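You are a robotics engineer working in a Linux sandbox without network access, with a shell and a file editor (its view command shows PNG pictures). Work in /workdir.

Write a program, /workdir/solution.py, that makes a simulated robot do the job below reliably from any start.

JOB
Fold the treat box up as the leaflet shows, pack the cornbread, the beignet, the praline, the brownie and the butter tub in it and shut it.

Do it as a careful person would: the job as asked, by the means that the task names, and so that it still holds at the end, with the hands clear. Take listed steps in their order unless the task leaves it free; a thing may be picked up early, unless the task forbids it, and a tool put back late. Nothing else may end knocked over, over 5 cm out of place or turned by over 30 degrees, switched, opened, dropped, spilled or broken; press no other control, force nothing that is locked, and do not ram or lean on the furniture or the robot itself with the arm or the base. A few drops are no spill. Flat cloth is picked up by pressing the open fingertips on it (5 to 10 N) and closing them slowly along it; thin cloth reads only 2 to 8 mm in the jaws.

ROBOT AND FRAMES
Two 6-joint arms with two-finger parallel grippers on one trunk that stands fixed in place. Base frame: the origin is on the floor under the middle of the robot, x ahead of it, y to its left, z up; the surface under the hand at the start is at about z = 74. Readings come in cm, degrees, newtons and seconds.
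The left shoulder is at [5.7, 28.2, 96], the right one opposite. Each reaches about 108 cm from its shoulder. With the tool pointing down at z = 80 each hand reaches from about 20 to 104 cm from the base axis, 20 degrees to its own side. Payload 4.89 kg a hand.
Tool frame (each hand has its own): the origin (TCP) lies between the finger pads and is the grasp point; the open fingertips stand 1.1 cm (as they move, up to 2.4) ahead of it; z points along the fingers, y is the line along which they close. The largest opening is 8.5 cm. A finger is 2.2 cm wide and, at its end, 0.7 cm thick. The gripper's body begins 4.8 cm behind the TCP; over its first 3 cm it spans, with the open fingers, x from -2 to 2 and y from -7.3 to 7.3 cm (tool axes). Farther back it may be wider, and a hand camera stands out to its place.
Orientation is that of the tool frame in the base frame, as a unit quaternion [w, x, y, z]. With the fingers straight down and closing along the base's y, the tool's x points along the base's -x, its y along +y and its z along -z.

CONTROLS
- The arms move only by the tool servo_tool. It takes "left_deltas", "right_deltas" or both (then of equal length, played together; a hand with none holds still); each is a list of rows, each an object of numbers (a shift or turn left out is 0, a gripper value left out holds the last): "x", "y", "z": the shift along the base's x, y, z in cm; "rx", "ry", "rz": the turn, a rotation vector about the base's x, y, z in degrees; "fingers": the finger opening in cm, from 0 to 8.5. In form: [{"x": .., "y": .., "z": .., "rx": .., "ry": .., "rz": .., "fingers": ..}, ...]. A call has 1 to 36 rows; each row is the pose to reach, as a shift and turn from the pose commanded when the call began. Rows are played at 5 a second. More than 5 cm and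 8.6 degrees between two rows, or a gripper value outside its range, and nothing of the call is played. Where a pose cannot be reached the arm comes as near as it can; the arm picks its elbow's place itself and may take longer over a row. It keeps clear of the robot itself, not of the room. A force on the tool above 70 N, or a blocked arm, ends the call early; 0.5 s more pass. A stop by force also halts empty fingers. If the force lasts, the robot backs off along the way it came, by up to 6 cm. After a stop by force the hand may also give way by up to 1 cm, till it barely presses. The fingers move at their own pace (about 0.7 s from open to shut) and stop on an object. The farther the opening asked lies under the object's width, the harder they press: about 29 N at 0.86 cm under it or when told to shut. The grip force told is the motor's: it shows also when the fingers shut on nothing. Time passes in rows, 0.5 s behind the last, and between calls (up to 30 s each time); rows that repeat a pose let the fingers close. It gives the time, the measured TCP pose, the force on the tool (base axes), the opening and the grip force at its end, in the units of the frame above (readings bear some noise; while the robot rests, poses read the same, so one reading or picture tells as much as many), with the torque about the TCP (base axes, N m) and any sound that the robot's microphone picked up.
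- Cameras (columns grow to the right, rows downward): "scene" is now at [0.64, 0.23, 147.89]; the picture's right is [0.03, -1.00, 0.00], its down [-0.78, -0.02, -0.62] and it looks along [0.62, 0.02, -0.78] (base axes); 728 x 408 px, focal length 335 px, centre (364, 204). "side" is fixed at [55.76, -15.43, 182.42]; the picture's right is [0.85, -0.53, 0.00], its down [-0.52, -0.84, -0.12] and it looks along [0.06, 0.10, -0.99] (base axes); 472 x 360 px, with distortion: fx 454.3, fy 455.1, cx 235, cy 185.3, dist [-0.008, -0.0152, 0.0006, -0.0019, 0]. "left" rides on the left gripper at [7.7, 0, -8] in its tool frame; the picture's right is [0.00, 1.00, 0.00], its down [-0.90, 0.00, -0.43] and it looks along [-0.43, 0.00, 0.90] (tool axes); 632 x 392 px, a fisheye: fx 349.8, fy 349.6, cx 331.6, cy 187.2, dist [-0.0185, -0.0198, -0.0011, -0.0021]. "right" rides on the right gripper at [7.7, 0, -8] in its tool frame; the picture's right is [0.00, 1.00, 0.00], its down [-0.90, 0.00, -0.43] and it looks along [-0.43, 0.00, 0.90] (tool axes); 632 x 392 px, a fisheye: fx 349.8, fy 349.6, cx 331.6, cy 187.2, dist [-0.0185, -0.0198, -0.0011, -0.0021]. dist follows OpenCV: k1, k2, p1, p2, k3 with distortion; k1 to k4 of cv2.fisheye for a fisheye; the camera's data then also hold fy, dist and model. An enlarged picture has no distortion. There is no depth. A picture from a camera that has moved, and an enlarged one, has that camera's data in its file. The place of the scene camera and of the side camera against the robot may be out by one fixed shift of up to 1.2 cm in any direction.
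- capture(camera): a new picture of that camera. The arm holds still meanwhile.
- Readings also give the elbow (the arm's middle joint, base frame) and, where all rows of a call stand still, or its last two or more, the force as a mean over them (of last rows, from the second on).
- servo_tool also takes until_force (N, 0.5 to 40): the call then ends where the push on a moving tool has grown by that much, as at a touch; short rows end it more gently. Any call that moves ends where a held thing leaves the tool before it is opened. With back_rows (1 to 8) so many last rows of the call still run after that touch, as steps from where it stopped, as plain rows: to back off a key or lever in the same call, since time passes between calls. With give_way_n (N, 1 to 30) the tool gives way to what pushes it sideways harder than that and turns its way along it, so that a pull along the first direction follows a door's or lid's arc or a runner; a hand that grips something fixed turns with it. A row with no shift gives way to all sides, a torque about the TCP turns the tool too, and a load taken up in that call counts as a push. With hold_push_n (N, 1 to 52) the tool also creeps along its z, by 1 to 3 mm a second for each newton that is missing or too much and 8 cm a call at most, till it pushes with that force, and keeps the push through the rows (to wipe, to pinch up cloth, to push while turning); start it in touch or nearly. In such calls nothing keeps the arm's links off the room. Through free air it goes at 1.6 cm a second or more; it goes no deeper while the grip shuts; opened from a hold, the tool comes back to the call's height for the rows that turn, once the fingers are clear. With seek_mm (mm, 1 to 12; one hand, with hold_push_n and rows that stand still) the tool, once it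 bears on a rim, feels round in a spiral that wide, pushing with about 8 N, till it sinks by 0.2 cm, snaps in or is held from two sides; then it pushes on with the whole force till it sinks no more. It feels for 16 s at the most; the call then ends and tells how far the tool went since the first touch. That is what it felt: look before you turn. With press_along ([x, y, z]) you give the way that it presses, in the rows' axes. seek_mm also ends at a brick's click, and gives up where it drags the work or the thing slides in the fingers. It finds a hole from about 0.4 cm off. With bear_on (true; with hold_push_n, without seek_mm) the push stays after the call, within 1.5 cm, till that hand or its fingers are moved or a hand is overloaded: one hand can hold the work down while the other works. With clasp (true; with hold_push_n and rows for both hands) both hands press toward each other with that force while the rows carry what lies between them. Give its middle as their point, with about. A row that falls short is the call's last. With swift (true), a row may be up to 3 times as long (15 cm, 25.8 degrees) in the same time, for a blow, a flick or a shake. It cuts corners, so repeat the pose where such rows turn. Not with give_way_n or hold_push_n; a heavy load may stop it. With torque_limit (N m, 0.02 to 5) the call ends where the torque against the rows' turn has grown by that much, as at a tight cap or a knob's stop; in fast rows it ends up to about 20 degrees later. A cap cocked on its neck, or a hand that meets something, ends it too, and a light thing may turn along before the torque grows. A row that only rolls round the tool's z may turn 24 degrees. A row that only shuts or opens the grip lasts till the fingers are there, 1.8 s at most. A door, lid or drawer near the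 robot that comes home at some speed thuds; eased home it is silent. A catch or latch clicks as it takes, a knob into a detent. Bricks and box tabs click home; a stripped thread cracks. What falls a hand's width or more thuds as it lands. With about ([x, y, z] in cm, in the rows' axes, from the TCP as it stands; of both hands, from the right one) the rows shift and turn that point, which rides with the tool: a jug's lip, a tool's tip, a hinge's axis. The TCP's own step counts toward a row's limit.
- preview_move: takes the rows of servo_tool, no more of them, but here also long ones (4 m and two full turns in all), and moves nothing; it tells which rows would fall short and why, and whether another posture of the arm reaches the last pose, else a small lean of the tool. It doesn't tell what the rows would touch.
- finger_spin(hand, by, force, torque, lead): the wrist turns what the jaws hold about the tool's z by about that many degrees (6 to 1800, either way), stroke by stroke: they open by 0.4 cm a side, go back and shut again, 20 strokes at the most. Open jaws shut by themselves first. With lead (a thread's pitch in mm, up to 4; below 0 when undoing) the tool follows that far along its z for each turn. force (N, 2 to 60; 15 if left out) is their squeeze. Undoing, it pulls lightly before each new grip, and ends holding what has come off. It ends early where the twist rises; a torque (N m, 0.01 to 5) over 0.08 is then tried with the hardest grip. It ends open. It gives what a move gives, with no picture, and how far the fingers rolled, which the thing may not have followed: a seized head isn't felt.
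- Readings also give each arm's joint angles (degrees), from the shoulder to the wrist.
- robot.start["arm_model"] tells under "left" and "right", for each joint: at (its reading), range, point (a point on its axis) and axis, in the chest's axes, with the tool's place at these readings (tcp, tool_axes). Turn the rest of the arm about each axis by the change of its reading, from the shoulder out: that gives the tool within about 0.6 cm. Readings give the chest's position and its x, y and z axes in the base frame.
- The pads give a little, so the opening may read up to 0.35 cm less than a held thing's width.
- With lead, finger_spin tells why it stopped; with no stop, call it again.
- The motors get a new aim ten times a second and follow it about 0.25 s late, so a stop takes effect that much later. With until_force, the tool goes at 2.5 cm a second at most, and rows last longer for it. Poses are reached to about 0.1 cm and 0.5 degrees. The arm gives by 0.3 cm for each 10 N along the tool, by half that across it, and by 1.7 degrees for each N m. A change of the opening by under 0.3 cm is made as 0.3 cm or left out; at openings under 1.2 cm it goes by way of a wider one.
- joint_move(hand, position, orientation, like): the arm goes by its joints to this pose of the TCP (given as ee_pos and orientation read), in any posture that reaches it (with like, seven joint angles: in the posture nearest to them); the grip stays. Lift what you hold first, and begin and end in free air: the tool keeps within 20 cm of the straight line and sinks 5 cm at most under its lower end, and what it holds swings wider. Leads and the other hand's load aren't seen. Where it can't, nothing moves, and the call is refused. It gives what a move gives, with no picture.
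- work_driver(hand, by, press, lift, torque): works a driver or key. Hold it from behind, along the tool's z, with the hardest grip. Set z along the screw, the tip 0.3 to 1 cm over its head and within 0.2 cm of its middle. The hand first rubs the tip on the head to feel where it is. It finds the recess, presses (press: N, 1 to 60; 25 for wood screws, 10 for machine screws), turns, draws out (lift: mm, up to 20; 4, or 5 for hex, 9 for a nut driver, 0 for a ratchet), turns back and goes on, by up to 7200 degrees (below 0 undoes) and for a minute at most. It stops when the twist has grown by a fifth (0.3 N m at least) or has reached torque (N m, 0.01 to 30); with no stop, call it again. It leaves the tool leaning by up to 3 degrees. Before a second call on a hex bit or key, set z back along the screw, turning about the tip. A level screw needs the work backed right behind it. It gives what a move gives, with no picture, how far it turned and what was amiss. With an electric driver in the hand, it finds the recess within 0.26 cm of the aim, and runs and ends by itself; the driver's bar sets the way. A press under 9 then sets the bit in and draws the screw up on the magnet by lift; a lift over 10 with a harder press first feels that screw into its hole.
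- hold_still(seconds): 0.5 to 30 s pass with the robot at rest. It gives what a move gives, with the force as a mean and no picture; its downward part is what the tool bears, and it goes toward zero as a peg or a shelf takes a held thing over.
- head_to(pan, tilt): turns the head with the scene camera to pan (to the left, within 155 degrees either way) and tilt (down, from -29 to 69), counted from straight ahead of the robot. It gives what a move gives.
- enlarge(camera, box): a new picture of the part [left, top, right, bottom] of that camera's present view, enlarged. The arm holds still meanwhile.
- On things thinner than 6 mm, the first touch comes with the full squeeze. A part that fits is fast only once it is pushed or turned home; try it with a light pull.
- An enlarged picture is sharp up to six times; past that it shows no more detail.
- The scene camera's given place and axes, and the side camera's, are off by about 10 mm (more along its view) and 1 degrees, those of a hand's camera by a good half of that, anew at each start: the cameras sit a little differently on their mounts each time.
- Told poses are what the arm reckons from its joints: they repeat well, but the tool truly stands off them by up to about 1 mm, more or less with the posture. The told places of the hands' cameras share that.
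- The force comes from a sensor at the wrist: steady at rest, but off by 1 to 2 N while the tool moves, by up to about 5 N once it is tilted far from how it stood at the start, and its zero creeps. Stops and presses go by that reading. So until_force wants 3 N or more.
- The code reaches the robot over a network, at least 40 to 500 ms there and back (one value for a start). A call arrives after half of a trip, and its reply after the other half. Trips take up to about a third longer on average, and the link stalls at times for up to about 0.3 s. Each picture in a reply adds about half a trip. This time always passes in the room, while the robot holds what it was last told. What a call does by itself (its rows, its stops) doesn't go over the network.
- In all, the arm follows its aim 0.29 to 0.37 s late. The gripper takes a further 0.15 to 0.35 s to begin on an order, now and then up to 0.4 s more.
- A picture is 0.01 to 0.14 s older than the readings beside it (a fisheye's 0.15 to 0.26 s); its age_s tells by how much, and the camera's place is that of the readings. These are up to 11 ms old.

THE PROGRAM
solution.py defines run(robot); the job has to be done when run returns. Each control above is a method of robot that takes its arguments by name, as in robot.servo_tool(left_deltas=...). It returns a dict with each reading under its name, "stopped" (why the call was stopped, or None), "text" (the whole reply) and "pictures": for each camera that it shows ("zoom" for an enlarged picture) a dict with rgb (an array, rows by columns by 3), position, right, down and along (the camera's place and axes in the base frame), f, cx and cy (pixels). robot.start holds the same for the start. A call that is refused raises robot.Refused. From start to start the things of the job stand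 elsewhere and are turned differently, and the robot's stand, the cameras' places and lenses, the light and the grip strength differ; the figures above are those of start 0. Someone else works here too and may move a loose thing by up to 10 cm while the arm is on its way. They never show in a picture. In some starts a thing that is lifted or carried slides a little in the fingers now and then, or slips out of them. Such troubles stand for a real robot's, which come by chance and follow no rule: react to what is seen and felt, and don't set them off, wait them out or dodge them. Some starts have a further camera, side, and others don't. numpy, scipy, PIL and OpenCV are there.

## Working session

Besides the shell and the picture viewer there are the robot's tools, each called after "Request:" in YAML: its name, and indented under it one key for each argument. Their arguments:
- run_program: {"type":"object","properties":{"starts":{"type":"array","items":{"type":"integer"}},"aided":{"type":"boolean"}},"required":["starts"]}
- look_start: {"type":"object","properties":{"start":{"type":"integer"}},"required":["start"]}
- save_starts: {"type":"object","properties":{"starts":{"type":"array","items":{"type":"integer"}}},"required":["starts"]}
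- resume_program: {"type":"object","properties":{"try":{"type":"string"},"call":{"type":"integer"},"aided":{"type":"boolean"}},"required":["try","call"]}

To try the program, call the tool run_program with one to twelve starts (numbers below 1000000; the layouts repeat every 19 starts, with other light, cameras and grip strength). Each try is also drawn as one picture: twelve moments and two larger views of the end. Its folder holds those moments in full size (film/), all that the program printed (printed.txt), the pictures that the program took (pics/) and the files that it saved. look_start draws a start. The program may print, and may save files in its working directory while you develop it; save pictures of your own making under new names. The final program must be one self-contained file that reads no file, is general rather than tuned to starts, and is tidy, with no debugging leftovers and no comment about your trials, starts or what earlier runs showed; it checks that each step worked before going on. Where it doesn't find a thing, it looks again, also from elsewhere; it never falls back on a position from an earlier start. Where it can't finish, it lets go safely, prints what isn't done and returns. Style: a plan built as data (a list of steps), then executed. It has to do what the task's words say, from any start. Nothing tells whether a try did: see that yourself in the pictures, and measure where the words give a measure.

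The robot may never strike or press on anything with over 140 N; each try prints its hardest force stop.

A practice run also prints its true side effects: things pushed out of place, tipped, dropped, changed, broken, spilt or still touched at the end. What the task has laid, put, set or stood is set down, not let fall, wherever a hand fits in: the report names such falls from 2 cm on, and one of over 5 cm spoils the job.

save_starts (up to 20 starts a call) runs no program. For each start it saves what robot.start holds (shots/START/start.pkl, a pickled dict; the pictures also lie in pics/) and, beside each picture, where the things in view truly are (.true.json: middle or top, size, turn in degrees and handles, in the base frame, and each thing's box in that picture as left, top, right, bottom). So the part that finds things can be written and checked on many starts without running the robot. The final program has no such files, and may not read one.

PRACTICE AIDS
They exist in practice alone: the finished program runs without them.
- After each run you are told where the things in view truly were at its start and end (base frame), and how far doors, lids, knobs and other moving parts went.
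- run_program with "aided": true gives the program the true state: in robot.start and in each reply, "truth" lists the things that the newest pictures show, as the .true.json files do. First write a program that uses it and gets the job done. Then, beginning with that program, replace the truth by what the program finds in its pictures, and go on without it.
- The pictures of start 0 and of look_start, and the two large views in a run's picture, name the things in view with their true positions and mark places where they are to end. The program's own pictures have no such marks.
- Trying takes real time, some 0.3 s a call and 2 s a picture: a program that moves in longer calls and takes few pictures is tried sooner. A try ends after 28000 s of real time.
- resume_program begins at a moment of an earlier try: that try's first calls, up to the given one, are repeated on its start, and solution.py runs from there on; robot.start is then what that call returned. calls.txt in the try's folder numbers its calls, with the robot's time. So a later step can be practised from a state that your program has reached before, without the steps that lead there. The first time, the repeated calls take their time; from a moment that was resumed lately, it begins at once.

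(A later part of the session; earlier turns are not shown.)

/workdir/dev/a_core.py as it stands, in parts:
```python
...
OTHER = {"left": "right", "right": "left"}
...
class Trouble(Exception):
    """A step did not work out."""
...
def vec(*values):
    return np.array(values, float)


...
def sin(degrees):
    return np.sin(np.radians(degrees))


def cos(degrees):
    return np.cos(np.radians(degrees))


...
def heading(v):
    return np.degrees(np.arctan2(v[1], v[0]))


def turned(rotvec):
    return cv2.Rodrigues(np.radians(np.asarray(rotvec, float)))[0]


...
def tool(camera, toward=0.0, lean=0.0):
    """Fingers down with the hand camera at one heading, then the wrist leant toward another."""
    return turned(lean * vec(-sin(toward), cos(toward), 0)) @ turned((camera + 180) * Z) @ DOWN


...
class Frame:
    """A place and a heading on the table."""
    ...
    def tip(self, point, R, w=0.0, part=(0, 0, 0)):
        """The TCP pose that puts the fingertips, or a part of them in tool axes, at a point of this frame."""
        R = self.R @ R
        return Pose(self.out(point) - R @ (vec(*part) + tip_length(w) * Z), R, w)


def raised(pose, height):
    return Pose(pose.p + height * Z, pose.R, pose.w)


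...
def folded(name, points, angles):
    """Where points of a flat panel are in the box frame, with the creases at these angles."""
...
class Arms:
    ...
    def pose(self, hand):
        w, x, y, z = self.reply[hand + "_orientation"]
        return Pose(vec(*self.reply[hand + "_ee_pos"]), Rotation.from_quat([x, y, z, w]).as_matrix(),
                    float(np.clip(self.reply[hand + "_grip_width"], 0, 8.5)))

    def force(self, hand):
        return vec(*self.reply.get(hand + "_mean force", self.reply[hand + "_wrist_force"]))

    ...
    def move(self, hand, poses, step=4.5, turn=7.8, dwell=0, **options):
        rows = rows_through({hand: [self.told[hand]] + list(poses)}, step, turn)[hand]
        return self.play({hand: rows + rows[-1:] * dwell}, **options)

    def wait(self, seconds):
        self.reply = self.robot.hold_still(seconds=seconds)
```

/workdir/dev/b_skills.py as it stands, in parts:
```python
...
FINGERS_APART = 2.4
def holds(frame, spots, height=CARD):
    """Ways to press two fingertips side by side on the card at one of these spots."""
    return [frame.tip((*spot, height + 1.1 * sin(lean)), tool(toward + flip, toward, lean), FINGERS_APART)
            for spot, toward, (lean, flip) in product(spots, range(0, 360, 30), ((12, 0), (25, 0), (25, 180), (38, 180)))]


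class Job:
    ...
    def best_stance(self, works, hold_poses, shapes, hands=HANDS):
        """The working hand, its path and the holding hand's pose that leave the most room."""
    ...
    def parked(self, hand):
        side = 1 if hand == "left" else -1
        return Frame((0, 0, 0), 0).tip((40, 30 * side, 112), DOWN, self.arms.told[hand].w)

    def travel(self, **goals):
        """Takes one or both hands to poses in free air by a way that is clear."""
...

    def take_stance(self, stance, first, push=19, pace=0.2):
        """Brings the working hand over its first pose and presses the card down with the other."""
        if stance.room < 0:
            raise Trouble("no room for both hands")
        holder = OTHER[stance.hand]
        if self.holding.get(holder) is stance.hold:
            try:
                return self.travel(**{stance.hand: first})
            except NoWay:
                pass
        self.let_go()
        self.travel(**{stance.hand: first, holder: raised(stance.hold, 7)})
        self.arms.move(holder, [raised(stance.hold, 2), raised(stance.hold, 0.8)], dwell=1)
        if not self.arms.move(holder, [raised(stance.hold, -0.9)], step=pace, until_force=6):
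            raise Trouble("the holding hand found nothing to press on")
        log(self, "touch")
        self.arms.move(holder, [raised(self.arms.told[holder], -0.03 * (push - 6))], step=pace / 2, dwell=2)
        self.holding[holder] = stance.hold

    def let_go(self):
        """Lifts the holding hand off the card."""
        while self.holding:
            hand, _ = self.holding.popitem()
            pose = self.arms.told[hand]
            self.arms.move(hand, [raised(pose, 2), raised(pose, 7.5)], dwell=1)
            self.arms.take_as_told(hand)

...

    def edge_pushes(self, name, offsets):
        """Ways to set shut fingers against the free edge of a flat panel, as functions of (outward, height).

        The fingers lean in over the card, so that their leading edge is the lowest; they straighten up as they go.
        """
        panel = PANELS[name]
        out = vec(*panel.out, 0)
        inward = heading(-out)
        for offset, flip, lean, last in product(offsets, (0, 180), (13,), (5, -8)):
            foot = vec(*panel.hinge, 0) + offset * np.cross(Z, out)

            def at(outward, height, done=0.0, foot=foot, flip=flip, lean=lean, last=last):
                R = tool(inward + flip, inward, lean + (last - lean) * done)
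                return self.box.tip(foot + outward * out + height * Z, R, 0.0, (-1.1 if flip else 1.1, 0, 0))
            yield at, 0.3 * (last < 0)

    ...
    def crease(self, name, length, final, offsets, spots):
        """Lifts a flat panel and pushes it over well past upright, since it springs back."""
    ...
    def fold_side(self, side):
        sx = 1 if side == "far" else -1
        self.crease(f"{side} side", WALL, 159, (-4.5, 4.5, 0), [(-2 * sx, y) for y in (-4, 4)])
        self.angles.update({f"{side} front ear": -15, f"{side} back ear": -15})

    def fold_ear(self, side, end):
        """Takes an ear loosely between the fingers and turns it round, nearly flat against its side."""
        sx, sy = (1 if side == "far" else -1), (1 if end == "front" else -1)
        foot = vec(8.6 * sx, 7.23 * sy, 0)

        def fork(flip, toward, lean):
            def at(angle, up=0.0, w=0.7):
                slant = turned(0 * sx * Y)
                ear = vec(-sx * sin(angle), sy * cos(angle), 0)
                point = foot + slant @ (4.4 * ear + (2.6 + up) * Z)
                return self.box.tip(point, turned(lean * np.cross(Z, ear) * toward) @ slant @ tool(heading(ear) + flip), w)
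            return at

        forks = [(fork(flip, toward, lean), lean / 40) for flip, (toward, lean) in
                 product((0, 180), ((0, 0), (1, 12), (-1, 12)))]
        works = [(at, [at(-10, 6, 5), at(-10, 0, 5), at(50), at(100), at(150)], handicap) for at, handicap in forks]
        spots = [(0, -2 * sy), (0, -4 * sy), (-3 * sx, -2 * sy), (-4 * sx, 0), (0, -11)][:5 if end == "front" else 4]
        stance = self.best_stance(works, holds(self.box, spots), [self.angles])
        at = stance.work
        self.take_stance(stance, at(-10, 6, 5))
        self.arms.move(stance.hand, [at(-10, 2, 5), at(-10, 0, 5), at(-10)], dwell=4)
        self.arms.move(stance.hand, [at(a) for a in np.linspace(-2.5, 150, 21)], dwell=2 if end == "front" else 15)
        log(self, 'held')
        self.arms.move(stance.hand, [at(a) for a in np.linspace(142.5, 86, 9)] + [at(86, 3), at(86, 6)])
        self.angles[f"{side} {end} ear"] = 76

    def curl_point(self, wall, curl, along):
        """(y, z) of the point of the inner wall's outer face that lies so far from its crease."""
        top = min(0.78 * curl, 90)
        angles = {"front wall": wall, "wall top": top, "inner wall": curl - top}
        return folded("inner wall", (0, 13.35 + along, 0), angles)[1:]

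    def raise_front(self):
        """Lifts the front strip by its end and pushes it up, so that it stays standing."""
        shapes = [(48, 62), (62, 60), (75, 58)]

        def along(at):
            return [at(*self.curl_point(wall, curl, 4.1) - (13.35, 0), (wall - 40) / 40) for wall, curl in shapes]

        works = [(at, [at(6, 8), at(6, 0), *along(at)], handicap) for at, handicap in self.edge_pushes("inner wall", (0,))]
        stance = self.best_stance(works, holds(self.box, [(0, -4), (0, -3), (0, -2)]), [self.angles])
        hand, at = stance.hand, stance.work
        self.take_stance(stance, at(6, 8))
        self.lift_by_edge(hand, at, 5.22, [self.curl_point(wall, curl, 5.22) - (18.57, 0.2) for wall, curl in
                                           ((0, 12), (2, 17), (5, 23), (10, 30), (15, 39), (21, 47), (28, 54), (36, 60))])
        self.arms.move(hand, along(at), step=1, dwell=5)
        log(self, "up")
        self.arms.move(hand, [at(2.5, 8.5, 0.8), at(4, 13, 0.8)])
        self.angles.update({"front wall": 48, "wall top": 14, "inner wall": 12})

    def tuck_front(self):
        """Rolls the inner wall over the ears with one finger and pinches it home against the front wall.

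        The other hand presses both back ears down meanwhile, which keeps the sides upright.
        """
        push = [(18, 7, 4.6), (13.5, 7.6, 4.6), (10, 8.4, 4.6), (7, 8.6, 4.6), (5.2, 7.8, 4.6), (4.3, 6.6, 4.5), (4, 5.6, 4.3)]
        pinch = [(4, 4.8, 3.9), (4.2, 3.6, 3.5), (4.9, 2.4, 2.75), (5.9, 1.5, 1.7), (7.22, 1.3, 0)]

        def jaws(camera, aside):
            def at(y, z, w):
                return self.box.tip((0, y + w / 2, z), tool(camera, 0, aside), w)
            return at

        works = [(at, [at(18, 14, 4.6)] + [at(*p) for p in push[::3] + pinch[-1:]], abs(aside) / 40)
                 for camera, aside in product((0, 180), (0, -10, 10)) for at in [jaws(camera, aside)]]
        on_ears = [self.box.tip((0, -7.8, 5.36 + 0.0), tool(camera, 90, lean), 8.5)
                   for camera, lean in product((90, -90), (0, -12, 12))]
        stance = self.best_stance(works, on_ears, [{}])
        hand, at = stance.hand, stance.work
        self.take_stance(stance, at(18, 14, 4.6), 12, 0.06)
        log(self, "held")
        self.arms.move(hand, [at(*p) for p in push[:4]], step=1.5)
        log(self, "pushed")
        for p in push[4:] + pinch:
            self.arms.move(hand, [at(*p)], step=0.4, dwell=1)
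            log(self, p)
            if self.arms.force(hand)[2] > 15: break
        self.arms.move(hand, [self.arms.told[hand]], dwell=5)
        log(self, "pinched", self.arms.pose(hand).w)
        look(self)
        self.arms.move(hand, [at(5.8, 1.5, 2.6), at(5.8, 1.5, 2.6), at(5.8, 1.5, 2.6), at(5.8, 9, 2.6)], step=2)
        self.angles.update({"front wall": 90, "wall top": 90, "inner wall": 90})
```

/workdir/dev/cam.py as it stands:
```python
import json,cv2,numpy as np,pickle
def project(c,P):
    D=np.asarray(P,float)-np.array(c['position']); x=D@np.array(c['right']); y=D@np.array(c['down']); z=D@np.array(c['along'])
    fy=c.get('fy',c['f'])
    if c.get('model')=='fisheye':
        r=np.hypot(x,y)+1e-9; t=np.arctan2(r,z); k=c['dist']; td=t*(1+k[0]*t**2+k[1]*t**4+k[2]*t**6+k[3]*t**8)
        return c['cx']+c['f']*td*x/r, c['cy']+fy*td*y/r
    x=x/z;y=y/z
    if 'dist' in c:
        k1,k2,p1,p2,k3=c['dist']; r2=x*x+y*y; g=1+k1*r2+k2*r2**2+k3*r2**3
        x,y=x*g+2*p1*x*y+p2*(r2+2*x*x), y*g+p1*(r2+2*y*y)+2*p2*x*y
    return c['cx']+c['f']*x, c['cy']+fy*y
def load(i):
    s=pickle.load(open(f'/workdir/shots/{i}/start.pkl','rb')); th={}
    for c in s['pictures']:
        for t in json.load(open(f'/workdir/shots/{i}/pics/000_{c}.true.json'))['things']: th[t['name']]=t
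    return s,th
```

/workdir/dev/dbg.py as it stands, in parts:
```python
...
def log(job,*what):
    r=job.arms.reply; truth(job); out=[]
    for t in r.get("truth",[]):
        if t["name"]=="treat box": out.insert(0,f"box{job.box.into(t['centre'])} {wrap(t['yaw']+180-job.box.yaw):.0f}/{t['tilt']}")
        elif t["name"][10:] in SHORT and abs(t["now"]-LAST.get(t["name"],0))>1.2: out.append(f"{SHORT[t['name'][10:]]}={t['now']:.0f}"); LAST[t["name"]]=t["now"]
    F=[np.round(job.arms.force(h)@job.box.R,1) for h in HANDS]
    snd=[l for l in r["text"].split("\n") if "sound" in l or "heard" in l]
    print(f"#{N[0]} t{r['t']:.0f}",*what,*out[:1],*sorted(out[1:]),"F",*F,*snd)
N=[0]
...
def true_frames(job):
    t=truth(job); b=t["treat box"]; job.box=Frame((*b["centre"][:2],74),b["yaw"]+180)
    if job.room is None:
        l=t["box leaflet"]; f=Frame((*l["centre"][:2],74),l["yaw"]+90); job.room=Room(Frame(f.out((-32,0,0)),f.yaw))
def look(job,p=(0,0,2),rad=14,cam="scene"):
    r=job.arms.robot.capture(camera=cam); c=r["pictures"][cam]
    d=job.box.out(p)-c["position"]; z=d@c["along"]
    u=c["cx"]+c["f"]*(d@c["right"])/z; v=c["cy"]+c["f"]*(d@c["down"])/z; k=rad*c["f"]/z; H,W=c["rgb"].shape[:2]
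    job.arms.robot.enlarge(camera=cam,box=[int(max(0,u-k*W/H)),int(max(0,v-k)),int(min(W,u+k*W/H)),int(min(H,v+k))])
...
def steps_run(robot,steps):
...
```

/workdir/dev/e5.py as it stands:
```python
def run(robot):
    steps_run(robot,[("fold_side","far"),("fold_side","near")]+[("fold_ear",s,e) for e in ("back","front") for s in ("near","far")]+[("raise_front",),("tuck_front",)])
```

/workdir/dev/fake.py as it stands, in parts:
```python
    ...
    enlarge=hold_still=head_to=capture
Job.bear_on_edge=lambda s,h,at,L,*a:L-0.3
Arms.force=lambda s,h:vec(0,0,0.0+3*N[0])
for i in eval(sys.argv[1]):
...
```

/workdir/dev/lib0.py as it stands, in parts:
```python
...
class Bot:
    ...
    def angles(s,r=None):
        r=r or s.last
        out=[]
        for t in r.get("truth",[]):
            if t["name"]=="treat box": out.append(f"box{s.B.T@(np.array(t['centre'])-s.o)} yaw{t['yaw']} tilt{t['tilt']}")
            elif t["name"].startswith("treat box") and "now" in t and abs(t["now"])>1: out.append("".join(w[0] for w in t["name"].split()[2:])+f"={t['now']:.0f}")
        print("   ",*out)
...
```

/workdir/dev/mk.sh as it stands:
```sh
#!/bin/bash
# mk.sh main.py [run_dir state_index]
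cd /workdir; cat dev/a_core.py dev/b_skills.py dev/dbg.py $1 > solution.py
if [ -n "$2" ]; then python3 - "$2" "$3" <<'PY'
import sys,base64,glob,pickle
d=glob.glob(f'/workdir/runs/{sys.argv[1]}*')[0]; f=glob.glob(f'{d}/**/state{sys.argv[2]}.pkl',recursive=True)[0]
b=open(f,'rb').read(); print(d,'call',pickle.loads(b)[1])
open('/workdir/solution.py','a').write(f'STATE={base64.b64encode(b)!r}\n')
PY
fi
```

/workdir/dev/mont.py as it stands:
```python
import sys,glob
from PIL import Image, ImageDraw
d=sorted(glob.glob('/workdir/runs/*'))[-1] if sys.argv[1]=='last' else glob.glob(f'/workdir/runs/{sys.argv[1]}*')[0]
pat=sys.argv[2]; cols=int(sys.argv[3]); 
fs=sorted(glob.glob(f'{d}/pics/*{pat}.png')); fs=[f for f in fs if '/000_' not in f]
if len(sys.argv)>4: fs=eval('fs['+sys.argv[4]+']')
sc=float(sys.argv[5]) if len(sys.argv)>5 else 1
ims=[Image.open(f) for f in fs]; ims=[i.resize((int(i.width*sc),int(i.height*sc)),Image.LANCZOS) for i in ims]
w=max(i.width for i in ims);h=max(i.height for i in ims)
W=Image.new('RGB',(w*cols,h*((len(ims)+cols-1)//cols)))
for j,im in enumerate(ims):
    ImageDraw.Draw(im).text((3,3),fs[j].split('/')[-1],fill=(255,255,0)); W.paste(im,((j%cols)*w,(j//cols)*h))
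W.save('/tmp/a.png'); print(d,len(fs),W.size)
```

```bash
cd /workdir; python3 - <<'E'
s=open('dev/b_skills.py').read()
a=s.index('    def fold_ear(self'); b=s.index('    def curl_point')
s=s[:a]+'''    def fold_ear(self, side, end):
        """Takes an ear loosely between the fingers, holds it nearly flat against its side and sets the side upright."""
        sx, sy = (1 if side == "far" else -1), (1 if end == "front" else -1)
        foot = vec(8.6 * sx, 7.23 * sy, 0)

        def fork(flip, lean):
            def at(angle, up=0.0, w=0.7):
                ear = vec(-sx * sin(angle), sy * cos(angle), 0)
                return self.box.tip(foot + 4.7 * ear + (3.2 + up) * Z,
                                    turned(lean * np.cross(Z, ear)) @ tool(heading(ear) + flip), w)
            return at

        def nudge(at):
            R = at(88).R if end == "front" else None
            R = self.box.R.T @ at(88).R
            return [self.box.tip((sx * x, 5.5 * sy, z), R, 0.7) for x, z in ((11.3, 7.5), (11.3, 4.2), (9.62, 4.2), (10.6, 4.4), (10.6, 9))]

        forks = [(fork(flip, lean), abs(lean) / 40) for flip, lean in product((0, 180), (0, -12, 12))]
        works = [(at, [at(-10, 6, 5), at(-10, 0, 5), at(50), at(100), at(160), at(88), nudge(at)[1]], handicap) for at, handicap in forks]
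        spots = [(0, -2 * sy), (0, -4 * sy), (-3 * sx, -2 * sy), (-4 * sx, 0), (0, -11)][:5 if end == "front" else 4]
        stance = self.best_stance(works, holds(self.box, spots), [self.angles])
        hand, at = stance.hand, stance.work
        self.take_stance(stance, at(-10, 6, 5))
        self.arms.move(hand, [at(-10, 2, 5), at(-10, 0, 5), at(-10)], dwell=4)
        self.arms.move(hand, [at(a) for a in np.linspace(-2.5, 160, 22)], dwell=2)
        self.arms.wait(6)
        log(self, "held")
        self.arms.move(hand, [at(a) for a in np.linspace(152.5, 90, 9)] + [at(90, 2), at(90, 4.5)], dwell=1)
        log(self, "let")
        self.arms.move(hand, nudge(at)[:2], dwell=1)
        self.arms.move(hand, nudge(at)[2:3], step=0.5, dwell=2)
        log(self, "nudged")
        self.arms.move(hand, nudge(at)[3:])
        self.angles[f"{side} {end} ear"] = 88

'''+s[b:]
s=s.replace('''        on_ears = [self.box.tip((0, -7.8, 5.36 + 0.0), tool(camera, 90, lean), 8.5)
                   for camera, lean in product((90, -90), (0, -12, 12))]
        stance = self.best_stance(works, on_ears, [{}])''','''        stance = self.best_stance(works, holds(self.box, [(0, -4), (0, -3), (0, -2)]), [self.angles])''')
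s=s.replace("self.take_stance(stance, at(18, 14, 4.6), 12, 0.06)","self.take_stance(stance, at(18, 14, 4.6))")
s=s.replace('''        log(self, "touch")\n''','').replace("WALL, 159, (-4.5","WALL, 162, (-4.5")
open('dev/b_skills.py','w').write(s)
E
dev/mk.sh dev/e5.py; python3 dev/fake.py "[5]" | grep -v "^#" | tail -20
```

```text
== 0 fold_side ['far'] at call 0
  stance 1.2 right cam-180 lean13@-180 hold[-2.  4.] cam60 lean25@60
== 1 fold_side ['near'] at call 11
  stance 2.0 left cam-0 lean13@0 hold[ 2. -4.] cam180 lean25@0
== 2 fold_ear ['near', 'back'] at call 23
  stance 2.0 right cam80 lean0@-180 hold[0. 2.] cam60 lean25@60
== 3 fold_ear ['far', 'back'] at call 35
  stance 2.0 right cam-80 lean0@-180 hold[-3.  2.] cam180 lean25@180
== 4 fold_ear ['near', 'front'] at call 47
  stance 2.0 left cam-80 lean0@-180 hold[-0. -2.] cam-90 lean25@-90
== 5 fold_ear ['far', 'front'] at call 59
  stance 0.6 right cam80 lean0@-180 hold[-3. -2.] cam180 lean25@180
== 6 raise_front [] at call 71
  stance 2.0 left cam90 lean13@-90 hold[-0. -4.] cam-150 lean12@-150
== 7 tuck_front [] at call 82
  stance 1.7 left cam-0 lean0@-180 hold[-0. -3.] cam-90 lean25@-90
cpu 7.4
```

Request:
run_program:
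  starts: [5]
  aided: true

```text
start 5: the program ran to its end; ended at 61 s after 42 calls; force stops 0; side effects: treat box is still touched; picture: runs/033_start5/film.png
truly, at the start (base frame, cm): treat box middle [68.9, -23.1, 74.1], turned 178.0 degrees; cornbread middle [57.0, 21.4, 75.9], turned -86.0 degrees; treat box inside top [68.9, -23.2, 74.2], turned 178.0 degrees; beignet middle [57.0, 5.4, 76.0], turned -87.0 degrees; praline middle [65.2, 17.3, 75.7], turned -70.0 degrees; brownie middle [57.0, 13.4, 75.8], turned -96.0 degrees; butter tub middle [65.2, 9.3, 75.9], turned -90.0 degrees; treat box right side middle [57.6, -22.6, 74.1], turned to -0.0 degrees (shut 90.0, open 0.0); treat box right front ear middle [58.0, -12.5, 74.1], turned to -0.0 degrees (shut 90.0, open 0.0); treat box right back ear middle [57.2, -32.7, 74.1], turned to 0.0 degrees (shut 90.0, open 0.0); treat box front wall middle [69.3, -12.9, 74.1], turned to -0.0 degrees (shut 90.0, open 0.0); box leaflet middle [81.9, 20.5, 87.3], turned -90.0 degrees; treat box wall top middle [69.4, -10.0, 74.1], turned to -0.0 degrees (shut 90.0, open 0.0); treat box inner wall middle [69.5, -7.1, 74.1], turned to -0.0 degrees (shut 90.0, open 0.0); treat box back wall middle [68.5, -33.3, 74.1], turned to -0.0 degrees (shut 90.0, open 0.0); teal cutting board middle [61.0, 13.4, 74.4], turned -90.0 degrees
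truly, at the end (base frame, cm): treat box middle [67.5, -22.9, 74.1], turned 176.0 degrees; cornbread middle [57.0, 21.4, 75.9], turned -86.0 degrees; treat box inside top [67.5, -23.0, 74.2], turned 176.0 degrees; beignet middle [57.0, 5.4, 76.0], turned -87.0 degrees; praline middle [65.2, 17.3, 75.7], turned -70.0 degrees; brownie middle [57.0, 13.4, 75.8], turned -96.0 degrees; butter tub middle [65.2, 9.3, 75.9], turned -90.0 degrees; treat box front wall middle [68.2, -12.8, 74.1], turned to 0.0 degrees (shut 90.0, open 0.0); treat box wall top middle [68.4, -9.8, 74.1], turned to -0.0 degrees (shut 90.0, open 0.0); treat box left side middle [78.8, -23.7, 74.1], turned to 0.0 degrees (shut 90.0, open 0.0); treat box left back ear middle [78.1, -33.8, 74.1], turned to 0.0 degrees (shut 90.0, open 0.0); treat box inner wall middle [68.6, -6.9, 74.1], turned to -0.0 degrees (shut 90.0, open 0.0); treat box right side middle [56.2, -22.2, 74.1], turned to 0.0 degrees (shut 90.0, open 0.0); treat box right front ear middle [56.9, -12.0, 74.1], turned to 0.0 degrees (shut 90.0, open 0.0); treat box left front ear middle [79.4, -13.5, 74.1], turned to 0.0 degrees (shut 90.0, open 0.0); treat box back wall middle [66.8, -33.1, 74.1], turned to 0.0 degrees (shut 90.0, open 0.0)
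truly, parts that move: treat box right side turns from 90 (shut) to 0 (open) degrees: -0 at the start, -0 to -0 on the way, 0 at the end; treat box right front ear turns from 90 (shut) to 0 (open) degrees: -0 at the start, -0 to -0 on the way, 0 at the end; treat box right back ear turns from 90 (shut) to 0 (open) degrees: 0 at the start, 0 to 0 on the way, 0 at the end; treat box front wall turns from 90 (shut) to 0 (open) degrees: -0 at the start, -0 to -0 on the way, 0 at the end; treat box wall top turns from 90 (shut) to 0 (open) degrees: -0 at the start, -0 to -0 on the way, -0 at the end; treat box inner wall turns from 90 (shut) to 0 (open) degrees: -0 at the start, -0 to -0 on the way, -0 at the end; treat box back wall turns from 90 (shut) to 0 (open) degrees: -0 at the start, -0 to -0 on the way, 0 at the end; treat box left side turns from 90 (shut) to 0 (open) degrees: -0 at the start, -0 to 0.2 on the way, 0 at the end
== 0 fold_side ['far'] at call 0
  stance 1.2 right cam-180 lean13@-180 hold[-2.  4.] cam60 lean25@60
#40 t61 TROUBLE the card's edge slips off the fingers box[-1.41  0.15  0.1 ] -2/0 F [-1.4 -0.   0.9] [-0.2 -0.6 -0.2]
```

```bash
cd /workdir; head -36 runs/033*/printed.txt
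```

```text
== 0 fold_side ['far'] at call 0
  stance 1.2 right cam-180 lean13@-180 hold[-2.  4.] cam60 lean25@60
#40 t61 TROUBLE the card's edge slips off the fingers box[-1.41  0.15  0.1 ] -2/0 F [-1.4 -0.   0.9] [-0.2 -0.6 -0.2]
```

```bash
cd /workdir; python3 - <<'E'
s=open('dev/b_skills.py').read()
a=s.index('        if not self.arms.move(holder, [raised(stance.hold, -0.9)]'); b=s.index('        self.holding[holder] = stance.hold')
s=s[:a]+'''        if not self.arms.move(holder, [raised(stance.hold, -0.6)], step=0.3, until_force=4):
            raise Trouble("the holding hand found nothing to press on")
        self.arms.move(holder, [self.arms.told[holder]], dwell=3, hold_push_n=20, press_along=[0, 0, -1], bear_on=True)
'''+s[b:]
s=s.replace("def take_stance(self, stance, first, push=19, pace=0.2):","def take_stance(self, stance, first):")
open('dev/b_skills.py','w').write(s)
E
dev/mk.sh dev/e5.py; python3 dev/fake.py "[5]" | tail -1
```

```text
cpu 7.6
```

Request:
run_program:
  starts: [5]
  aided: true

```text
start 5: the program ran to its end; ended at 318 s after 143 calls; force stops 0; side effects: treat box is still touched; picture: runs/034_start5/film.png
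truly, at the start (base frame, cm): treat box middle [68.9, -23.1, 74.1], turned 178.0 degrees; cornbread middle [57.0, 21.4, 75.9], turned -86.0 degrees; treat box inside top [68.9, -23.2, 74.2], turned 178.0 degrees; beignet middle [57.0, 5.4, 76.0], turned -87.0 degrees; praline middle [65.2, 17.3, 75.7], turned -70.0 degrees; brownie middle [57.0, 13.4, 75.8], turned -96.0 degrees; butter tub middle [65.2, 9.3, 75.9], turned -90.0 degrees; treat box right side middle [57.6, -22.6, 74.1], turned to -0.0 degrees (shut 90.0, open 0.0); treat box right front ear middle [58.0, -12.5, 74.1], turned to -0.0 degrees (shut 90.0, open 0.0); treat box right back ear middle [57.2, -32.7, 74.1], turned to 0.0 degrees (shut 90.0, open 0.0); treat box front wall middle [69.3, -12.9, 74.1], turned to -0.0 degrees (shut 90.0, open 0.0); box leaflet middle [81.9, 20.5, 87.3], turned -90.0 degrees; treat box wall top middle [69.4, -10.0, 74.1], turned to -0.0 degrees (shut 90.0, open 0.0); treat box inner wall middle [69.5, -7.1, 74.1], turned to -0.0 degrees (shut 90.0, open 0.0); treat box back wall middle [68.5, -33.3, 74.1], turned to -0.0 degrees (shut 90.0, open 0.0); teal cutting board middle [61.0, 13.4, 74.4], turned -90.0 degrees
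truly, at the end (base frame, cm): treat box middle [69.4, -23.4, 74.1], turned 176.0 degrees; cornbread middle [57.0, 21.4, 75.9], turned -86.0 degrees; treat box inside top [69.4, -23.5, 74.2], turned 176.0 degrees; beignet middle [57.0, 5.4, 76.0], turned -87.0 degrees; praline middle [65.2, 17.3, 75.7], turned -70.0 degrees; brownie middle [57.0, 13.4, 75.8], turned -96.0 degrees; butter tub middle [65.2, 9.3, 75.9], turned -90.0 degrees; treat box inner wall middle [70.0, -15.0, 80.2], turned to 38.3 degrees (shut 90.0, open 0.0); treat box left back ear middle [74.6, -30.9, 76.7], turned to 90.4 degrees (shut 90.0, open 0.0); treat box right back ear middle [63.3, -30.2, 76.7], turned to 90.8 degrees (shut 90.0, open 0.0); treat box back wall middle [68.8, -33.6, 74.1], turned to 0.2 degrees (shut 90.0, open 0.0); treat box wall top middle [70.1, -12.7, 78.6], turned to 57.4 degrees (shut 90.0, open 0.0); treat box left side middle [78.0, -23.9, 76.8], turned to 91.4 degrees (shut 90.0, open 0.0); treat box front wall middle [70.0, -14.3, 76.2], turned to 51.7 degrees (shut 90.0, open 0.0); treat box right side middle [60.9, -22.9, 76.8], turned to 91.3 degrees (shut 90.0, open 0.0); treat box right front ear middle [64.3, -15.8, 76.7], turned to 89.5 degrees (shut 90.0, open 0.0)
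truly, parts that move: treat box right side turns from 90 (shut) to 0 (open) degrees: -0 at the start, -0 to 156.7 on the way, 91.3 at the end; treat box right front ear turns from 90 (shut) to 0 (open) degrees: -0 at the start, -55.8 to 154.5 on the way, 89.5 at the end; treat box right back ear turns from 90 (shut) to 0 (open) degrees: 0 at the start, -55.7 to 154.7 on the way, 90.8 at the end; treat box front wall turns from 90 (shut) to 0 (open) degrees: -0 at the start, -0.1 to 90.5 on the way, 51.7 at the end; treat box wall top turns from 90 (shut) to 0 (open) degrees: -0 at the start, -0 to 103 on the way, 57.4 at the end; treat box inner wall turns from 90 (shut) to 0 (open) degrees: -0 at the start, -0 to 70.4 on the way, 38.3 at the end; treat box back wall turns from 90 (shut) to 0 (open) degrees: -0 at the start, -0 to 0.2 on the way, 0.2 at the end; treat box left side turns from 90 (shut) to 0 (open) degrees: -0 at the start, -0 to 159 on the way, 91.4 at the end
call 73
  stance 2.0 left cam-80 lean0@-180 hold[-0. -2.] cam-90 lean25@-90
#82 t190 held box[0.1  0.01 0.1 ] 0/0 nfe=154 ns=83 F [0.  0.4 0.6] [-3.3  0.3 20.9]
#83 t194 let box[0.1  0.01 0.1 ] 0/0 nfe=91 F [ 0.   1.1 -0.3] [-3.   0.1 21. ]
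#85 t198 nudged box[0.1  0.01 0.1 ] 0/0 ns=92 F [-0.9  0.5  0.1] [-3.   0.2 20.9]
#86 t200 done box[0.1  0.01 0.1 ] 0/0 F [-0.   0.5  0.2] [-3.1  0.2 20.6]
== 5 fold_ear ['far', 'front'] at call 86
  stance 0.8 right cam80 lean0@-180 hold[-3. -2.] cam180 lean25@180
#94 t229 held box[ 0.01 -0.1   0.1 ] 0/0 ffe=154 fs=86 F [-0.2  1.3 19. ] [-0.  -0.1  0.2]
#95 t233 let box[ 0.01 -0.1   0.1 ] 0/0 ffe=91 F [-0.2  1.6 19.1] [ 0.5 -0.2 -0.3]
#97 t237 nudged box[ 0.01 -0.1   0.1 ] 0/0 fs=92 F [-0.8  1.6 19.4] [ 4.8  0.3 -1.2]
#98 t238 done box[ 0.01 -0.1   0.1 ] 0/0 F [-0.5  1.2 18.8] [ 0.8 -0.2 -0.3]
== 6 raise_front [] at call 98
  stance 1.9 left cam90 lean13@-90 hold[-0. -4.] cam-150 lean12@-150
#112 t265 lifted box[ 0.11 -0.09  0.1 ] 0/0 wt=5 F [-0.1  1.1  0.1] [-2.2 -2.5 19.1]
#121 t282 lifted box[ 0.11 -0.09  0.1 ] 0/0 fw=43 iw=20 wt=32 F [-0.3  1.8  1.1] [-1.3 -2.6 18.8]
#122 t285 up box[ 0.11 -0.09  0.1 ] 0/0 fw=88 iw=12 wt=21 F [-0.1  1.5  0.6] [-1.3 -2.4 19.5]
#123 t287 done box[ 0.11 -0.09  0.1 ] 0/0 iw=7 wt=14 F [-0.4  1.   0.2] [-1.5 -2.5 19.6]
== 7 tuck_front [] at call 123
  stance 1.7 left cam-0 lean0@-180 hold[ 0. -3.] cam-90 lean25@-90
#128 t298 held box[0.  0.  0.1] 0/0 fw=42 F [ 0.   0.8 -0.2] [-3.9 -0.6 15.4]
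#129 t301 pushed box[0.  0.  0.1] 0/0 fw=89 iw=9 wt=18 F [0.1 1.5 1. ] [-4.5 -0.1 19.3]
#130 t303 (5.2, 7.8, 4.6) box[0.  0.  0.1] 0/0 iw=17 wt=31 F [0.4 2.6 1.1] [-4.6 -0.4 19.2]
#131 t305 (4.3, 6.6, 4.5) box[0.  0.  0.1] 0/0 iw=19 wt=51 F [0.6 2.  2.1] [-4.4 -0.2 19.1]
#132 t306 (4, 5.6, 4.3) box[0.  0.  0.1] 0/0 wt=70 F [-0.8  1.   2.8] [-4.2 -0.3 18.7]
#133 t308 (4, 4.8, 3.9) box[0.  0.  0.1] 0/0 iw=18 wt=84 F [0.2 1.  3. ] [-4.1 -0.7 19.2]
#134 t309 (4.2, 3.6, 3.5) box[0.  0.  0.1] 0/0 wt=101 F [ 0.5 -0.6  2.7] [-4.1 -0.3 19. ]
#135 t310 (4.9, 2.4, 2.75) box[0.  0.  0.1] 0/0 iw=40 wt=103 F [-1.3 -0.2  2.5] [-4.2 -0.4 19. ]
#136 t312 (5.9, 1.5, 1.7) box[0.  0.  0.1] 0/0 iw=59 F [-1.9  0.8 10.4] [-2.5  0.1 20.4]
#137 t314 (7.22, 1.3, 0) box[0.  0.  0.1] 0/0 ffe=90 iw=68 nfe=90 wt=96 F [-3.  -7.4 14.4] [-2.3  0.6 20.2]
#138 t316 pinched 1.52 box[0.  0.  0.1] 0/0 iw=70 wt=95 F [-2.5 -7.6 13.4] [-2.3  0.6 20.2]
#141 t318 done box[0.  0.  0.1] 0/0 fw=52 iw=38 wt=57 F [-0.   0.4  0.1] [-2.7  0.4 20.8]
```

```bash
cd /workdir; head -30 runs/034*/printed.txt
```

```text
== 0 fold_side ['far'] at call 0
  stance 1.2 right cam-180 lean13@-180 hold[-2.  4.] cam60 lean25@60
#12 t24 lifted box[-0.1 -0.   0.1] -1/0 fs=59 F [-6.3  1.9 20.4] [ 3.3 -0.8  2. ]
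#14 t34 far side box[-0.1 -0.1  0.1] -1/0 fbe=-64 ffe=-64 fs=159 F [-6.   1.6 20.2] [3.  0.2 5. ]
#15 t35 done box[-0.1 -0.1  0.1] -1/0 fbe=-33 ffe=-33 fs=92 F [-5.5  1.5 20.8] [ 0.  -0.2 -0.1]
== 1 fold_side ['near'] at call 15
  stance 2.0 left cam-0 lean13@0 hold[ 2. -4.] cam180 lean25@-0
#45 t84 lifted box[0.39 0.12 0.1 ] 0/0 ns=59 F [-3.3  0.5  2.3] [ 1.8 -0.8 20.2]
#47 t92 near side box[0.39 0.12 0.1 ] 0/0 nbe=-56 nfe=-56 ns=157 F [-2.4  0.4  6.2] [ 2.  -0.9 20. ]
#48 t94 done box[0.39 0.12 0.1 ] 0/0 nbe=-28 nfe=-28 ns=91 F [-0.1  0.1  0.3] [ 2.1 -1.1 19.8]
== 2 fold_ear ['near', 'back'] at call 48
  stance 2.0 right cam80 lean0@-180 hold[0. 2.] cam60 lean25@60
#56 t119 held box[ 0.01 -0.1   0.1 ] -1/0 nbe=155 ns=84 F [-4.8  1.7 19. ] [ 0.7 -0.6 -0.1]
#57 t124 let box[ 0.01 -0.1   0.1 ] -1/0 nbe=91 F [-4.3  1.3 19.2] [ 0.3 -0.7 -0.1]
#59 t127 nudged box[ 0.01 -0.1   0.1 ] 0/0 ns=92 F [-3.7  1.9 19.4] [-1.6  0.5 -0.2]
#60 t129 done box[ 0.01 -0.1   0.1 ] 0/0 F [-2.9 -0.2 19.1] [ 0.6 -0.1 -0.6]
== 3 fold_ear ['far', 'back'] at call 60
  stance 2.0 right cam-80 lean0@-180 hold[-3.  2.] cam180 lean25@180
#69 t155 held box[0.  0.  0.1] 0/0 fbe=154 fs=85 F [-2.3  0.6 20.6] [-0.1 -0.6  0.2]
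#70 t159 let box[0.  0.  0.1] 0/0 fbe=90 F [-2.3  0.4 20.7] [ 0.4 -0.5 -0.1]
#72 t163 nudged box[0.  0.  0.1] -1/0 fs=92 F [-2.7  0.5 20.8] [ 6.5 -0.4 -0.9]
#73 t164 done box[0.  0.  0.1] -1/0 F [-2.2  0.6 20.5] [ 0.4 -0.2 -0.1]
== 4 fold_ear ['near', 'front'] at call 73
  stance 2.0 left cam-80 lean0@-180 hold[-0. -2.] cam-90 lean25@-90
#82 t190 held box[0.1  0.01 0.1 ] 0/0 nfe=154 ns=83 F [0.  0.4 0.6] [-3.3  0.3 20.9]
#83 t194 let box[0.1  0.01 0.1 ] 0/0 nfe=91 F [ 0.   1.1 -0.3] [-3.   0.1 21. ]
#85 t198 nudged box[0.1  0.01 0.1 ] 0/0 ns=92 F [-0.9  0.5  0.1] [-3.   0.2 20.9]
#86 t200 done box[0.1  0.01 0.1 ] 0/0 F [-0.   0.5  0.2] [-3.1  0.2 20.6]
== 5 fold_ear ['far', 'front'] at call 86
  stance 0.8 right cam80 lean0@-180 hold[-3. -2.] cam180 lean25@180
```

```bash
cd /workdir; python3 dev/mont.py last zoom 2
```

```text
/workdir/runs/034_start5 2 (1456, 408)
```

View /tmp/a.png

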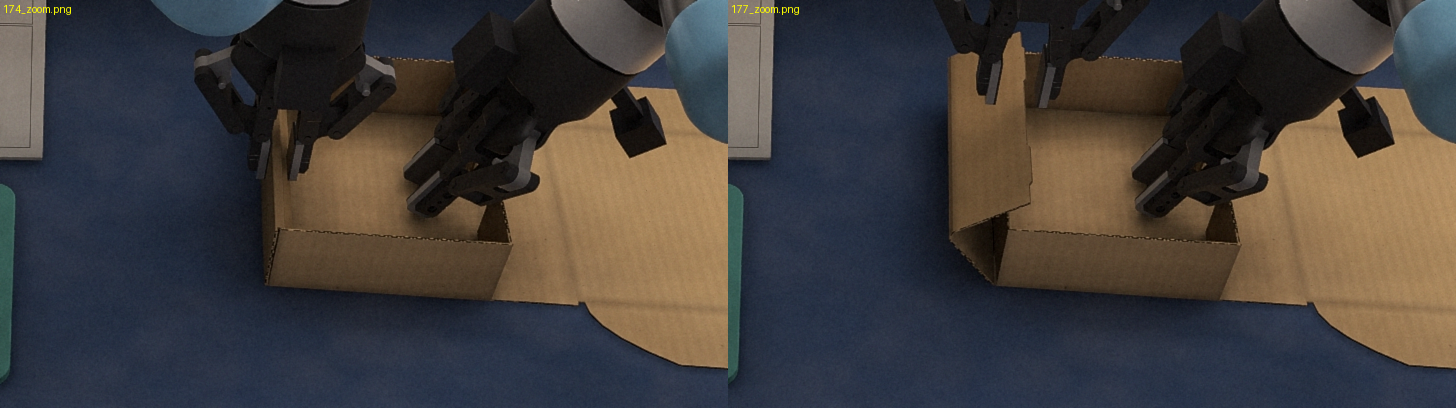

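```bash
cd /workdir; python3 - <<'E'
s=open('dev/b_skills.py').read()
s=s.replace("pinch = [(4, 4.8, 3.9), (4.2, 3.6, 3.5), (4.9, 2.4, 2.75), (5.9, 1.5, 1.7), (7.22, 1.3, 0)]",
"pinch = [(4, 4.8, 3.9), (4.1, 3.3, 3.6), (4.5, 2.2, 3.15), (5.0, 1.6, 2.6), (5.5, 1.6, 2.1), (6.0, 1.7, 1.6), (6.5, 1.85, 1.1), (7.22, 2.0, 0)]")
s=s.replace('''        for p in push[4:] + pinch:
            self.arms.move(hand, [at(*p)], step=0.4, dwell=1)
            log(self, p)
''','''        self.arms.move(hand, [at(*p) for p in push[4:] + pinch[:2]], step=0.4)
        for p in pinch[2:]:
            self.arms.move(hand, [at(*p)], step=0.4, dwell=2)
            log(self, p, self.arms.pose(hand).w)
''')
s=s.replace('''        look(self)
        self.arms.move(hand, [at(5.8, 1.5, 2.6), at(5.8, 1.5, 2.6), at(5.8, 1.5, 2.6), at(5.8, 9, 2.6)], step=2)
''','''        self.arms.move(hand, [at(5.9, 2, 2.6)], dwell=4)
        self.arms.move(hand, [at(5.9, 9, 2.6)], step=2)
''')
s+='''
    def shift_box(self, goal):
        """Takes the box by its front wall and slides it to another place."""
        self.let_go()
        start = self.box

        def grip(frame, camera, z=2.6, w=0.0):
            return frame.tip((0, 7.22, z), tool(camera), w)

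        hand, camera = "left", 0
        self.travel(**{hand: grip(start, camera, 9, 2.6), OTHER[hand]: self.parked(OTHER[hand])})
        self.arms.move(hand, [grip(start, camera, 2.6, 2.6), grip(start, camera)], step=2, dwell=4)
        self.arms.move(hand, [grip(goal, camera)], step=1.5, turn=4, dwell=1)
        self.box = goal
        self.arms.move(hand, [grip(goal, camera, 2.6, 2.6)], dwell=4)
        self.arms.move(hand, [grip(goal, camera, 9, 2.6)], step=2)

    def fold_wing(self, side):
        sx = 1 if side == "far" else -1
        self.crease(f"{side} wing", 4.8, 156, (0, -2, 2), [(-2 * sx, y) for y in (-17, -20, -23)])

    def fold_flap(self):
        self.crease("flap", 4.6, 174, (0, -4, 4), [(0, y) for y in (-15, -17, -19)])

    def raise_lid(self):
        """Lifts the lid by friction on its folded end and pushes it on till the back wall stands."""
        length = 19.7

        def over(at, angles):
            return [at(15 * cos(a) + 0.09 * sin(a), 0.1 + 15 * sin(a), 1) for a in angles]

        works = [(at, [at(length + 1.5, 8), at(length + 1.5, 0), at(length * cos(55), length * sin(55), 1), *over(at, (70, 95))], handicap)
                 for at, handicap in self.edge_pushes("back wall", (0,), lasts=(-8,))]
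        stance = self.best_stance(works, holds(self.box, [(0, 2), (0, 0), (0, 3.5)]), [self.angles, {**self.angles, "back wall": 90, "lid": 5}])
        hand, at = stance.hand, stance.work
        self.take_stance(stance, at(length + 1.5, 8))
        self.arms.move(hand, [at(length + 1.5, 0.1), at(length + 0.5, 0.1)], dwell=1)
        self.arms.move(hand, [at(length - 0.3, 0.1)], step=0.2, dwell=2)
        log(self, "bearing")
        for part in ((1, 2, 4, 8, 14, 20), (26, 32, 38, 44, 50, 55)):
            self.arms.move(hand, [at((length - 0.5) * cos(a), (length - 0.5) * sin(a) - min(a / 10, 1), a / 55) for a in part], dwell=1)
            log(self, "lifted")
        self.arms.move(hand, over(at, (68, 76, 84, 92, 97)), step=2, dwell=1)
        self.arms.wait(5)
        log(self, "up")
        self.arms.move(hand, over(at, (85, 70, 55)) + [at(15, 21, 1)], step=2)
        self.angles.update({"back wall": 50, "lid": 8})

    def shut_lid(self):
        """Pushes the lid over and down while the other hand holds the front wall."""
        def on_lid(wall, lid, s=9.5):
            return folded("lid", (0, -12.87 - s, 0), {"back wall": wall, "lid": lid})[1:]

        shapes = [(35, 8), (55, 10), (75, 12), (90, 15), (90, 30), (90, 45), (90, 55), (90, 65), (90, 72), (90, 78), (90, 84), (90, 90)]

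        def along(at, shapes):
            return [at(-on_lid(*shape)[0] - 7.46, on_lid(*shape)[1], 1) for shape in shapes]

        works = [(at, along(at, shapes[::3] + shapes[-1:]), handicap) for at, handicap in self.edge_pushes("back wall", (0,), lasts=(-8, -20))]
        on_wall = [self.box.tip((0, 8.1, 5.6), tool(90 + flip, 90, lean), FINGERS_APART) for flip, lean in product((0, 180), (25,))]
        stance = self.best_stance(works, on_wall, [{}])
        hand, at = stance.hand, stance.work
        self.take_stance(stance, raised(along(at, shapes[:1])[0], 12)._replace(p=at(19, 20, 1).p))
        self.arms.move(hand, [at(17, 10, 1)] + along(at, shapes[:4]), step=2)
        log(self, "up")
        for shape in shapes[4:]:
            self.arms.move(hand, along(at, [shape]), step=0.8, dwell=1)
            log(self, shape)
            if self.arms.force(hand)[2] > 12: break
        self.arms.wait(6)
        log(self, "held"); look(self)
        self.arms.move(hand, [raised(self.arms.told[hand], 1.5)], step=0.5)
        log(self, "eased")
        self.arms.move(hand, [raised(self.arms.told[hand], 10)])
        self.let_go()
        self.arms.wait(3)
'''
s=s.replace("def edge_pushes(self, name, offsets):","def edge_pushes(self, name, offsets, lasts=(5, -8)):").replace("(13,), (5, -8))","(13,), lasts)")
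open('dev/b_skills.py','w').write(s)
d=open('dev/dbg.py').read()
d=d.replace('''if "sound" in l or "heard" in l]''','''if any(k in l for k in ("sound","heard","click","thud","icrophone"))]''')
open('dev/dbg.py','w').write(d)
f=open('dev/fake.py').read()
f=f.replace("Job.bear_on_edge=","_tf=true_frames\ndef true_frames(job):\n    if job.box is None: _tf(job)\nJob.bear_on_edge=").replace("0.0+3*N[0])","N[0]%3*4.0)")
f=f.replace("Arms.force=lambda s,h:vec(0,0,N[0]%3*4.0)","Arms.force=lambda s,h:vec(0,0,5.0)\nJob.feel_table=lambda s,*a:(0.0,vec(0,0,0))")
open('dev/fake.py','w').write(f)
E
cat > dev/e5.py <<'E'
def shift(job): job.shift_box(Frame((66,-12,74),0))
def run(robot):
    steps_run(robot,[("fold_side","far"),("fold_side","near")]+[("fold_ear",s,e) for e in ("back","front") for s in ("near","far")]+[("raise_front",),("tuck_front",),(shift,),("fold_wing","far"),("fold_wing","near"),("fold_flap",),("raise_lid",),("shut_lid",)])
E
tail -8 dev/fake.py; dev/mk.sh dev/e5.py; python3 dev/fake.py "[5]" | grep -v "^# *[0-9]* t[0-9]* [^T]" | tail -16
```

```text
_tf=true_frames
def true_frames(job):
    if job.box is None: _tf(job)
Job.bear_on_edge=lambda s,h,at,L,*a:L-0.3
Arms.force=lambda s,h:vec(0,0,5.0)
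Job.feel_table=lambda s,*a:(0.0,vec(0,0,0))
for i in eval(sys.argv[1]):
    t=time.time(); SEEN.clear(); run(Fake(i)); print('cpu',round(time.time()-t,1))
== 6 raise_front [] at call 67
  stance 2.0 left cam90 lean13@-90 hold[-0. -4.] cam-150 lean12@-150
== 7 tuck_front [] at call 76
  stance 1.7 left cam-0 lean0@-180 hold[-0. -3.] cam-90 lean25@-90
== 8 shift [] at call 92
== 9 fold_wing ['far'] at call 98
  stance 2.0 right cam180 lean13@-180 hold[ -2. -17.] cam90 lean25@90
== 10 fold_wing ['near'] at call 107
  stance 2.0 right cam180 lean13@-0 hold[  2. -17.] cam-120 lean38@60
== 11 fold_flap [] at call 117
  stance 2.0 right cam-90 lean13@90 hold[  0. -15.] cam90 lean25@90
== 12 raise_lid [] at call 127
  stance 2.0 right cam90 lean13@90 hold[0. 0.] cam30 lean25@30
== 13 shut_lid [] at call 139
  stance 2.0 right cam-90 lean8@-90 hold[0. 8.] cam90 lean25@90
cpu 12.4
```

```bash
cd /workdir; dev/mk.sh dev/e5.py 034 7
```

```text
/workdir/runs/034_start5 call 123
```

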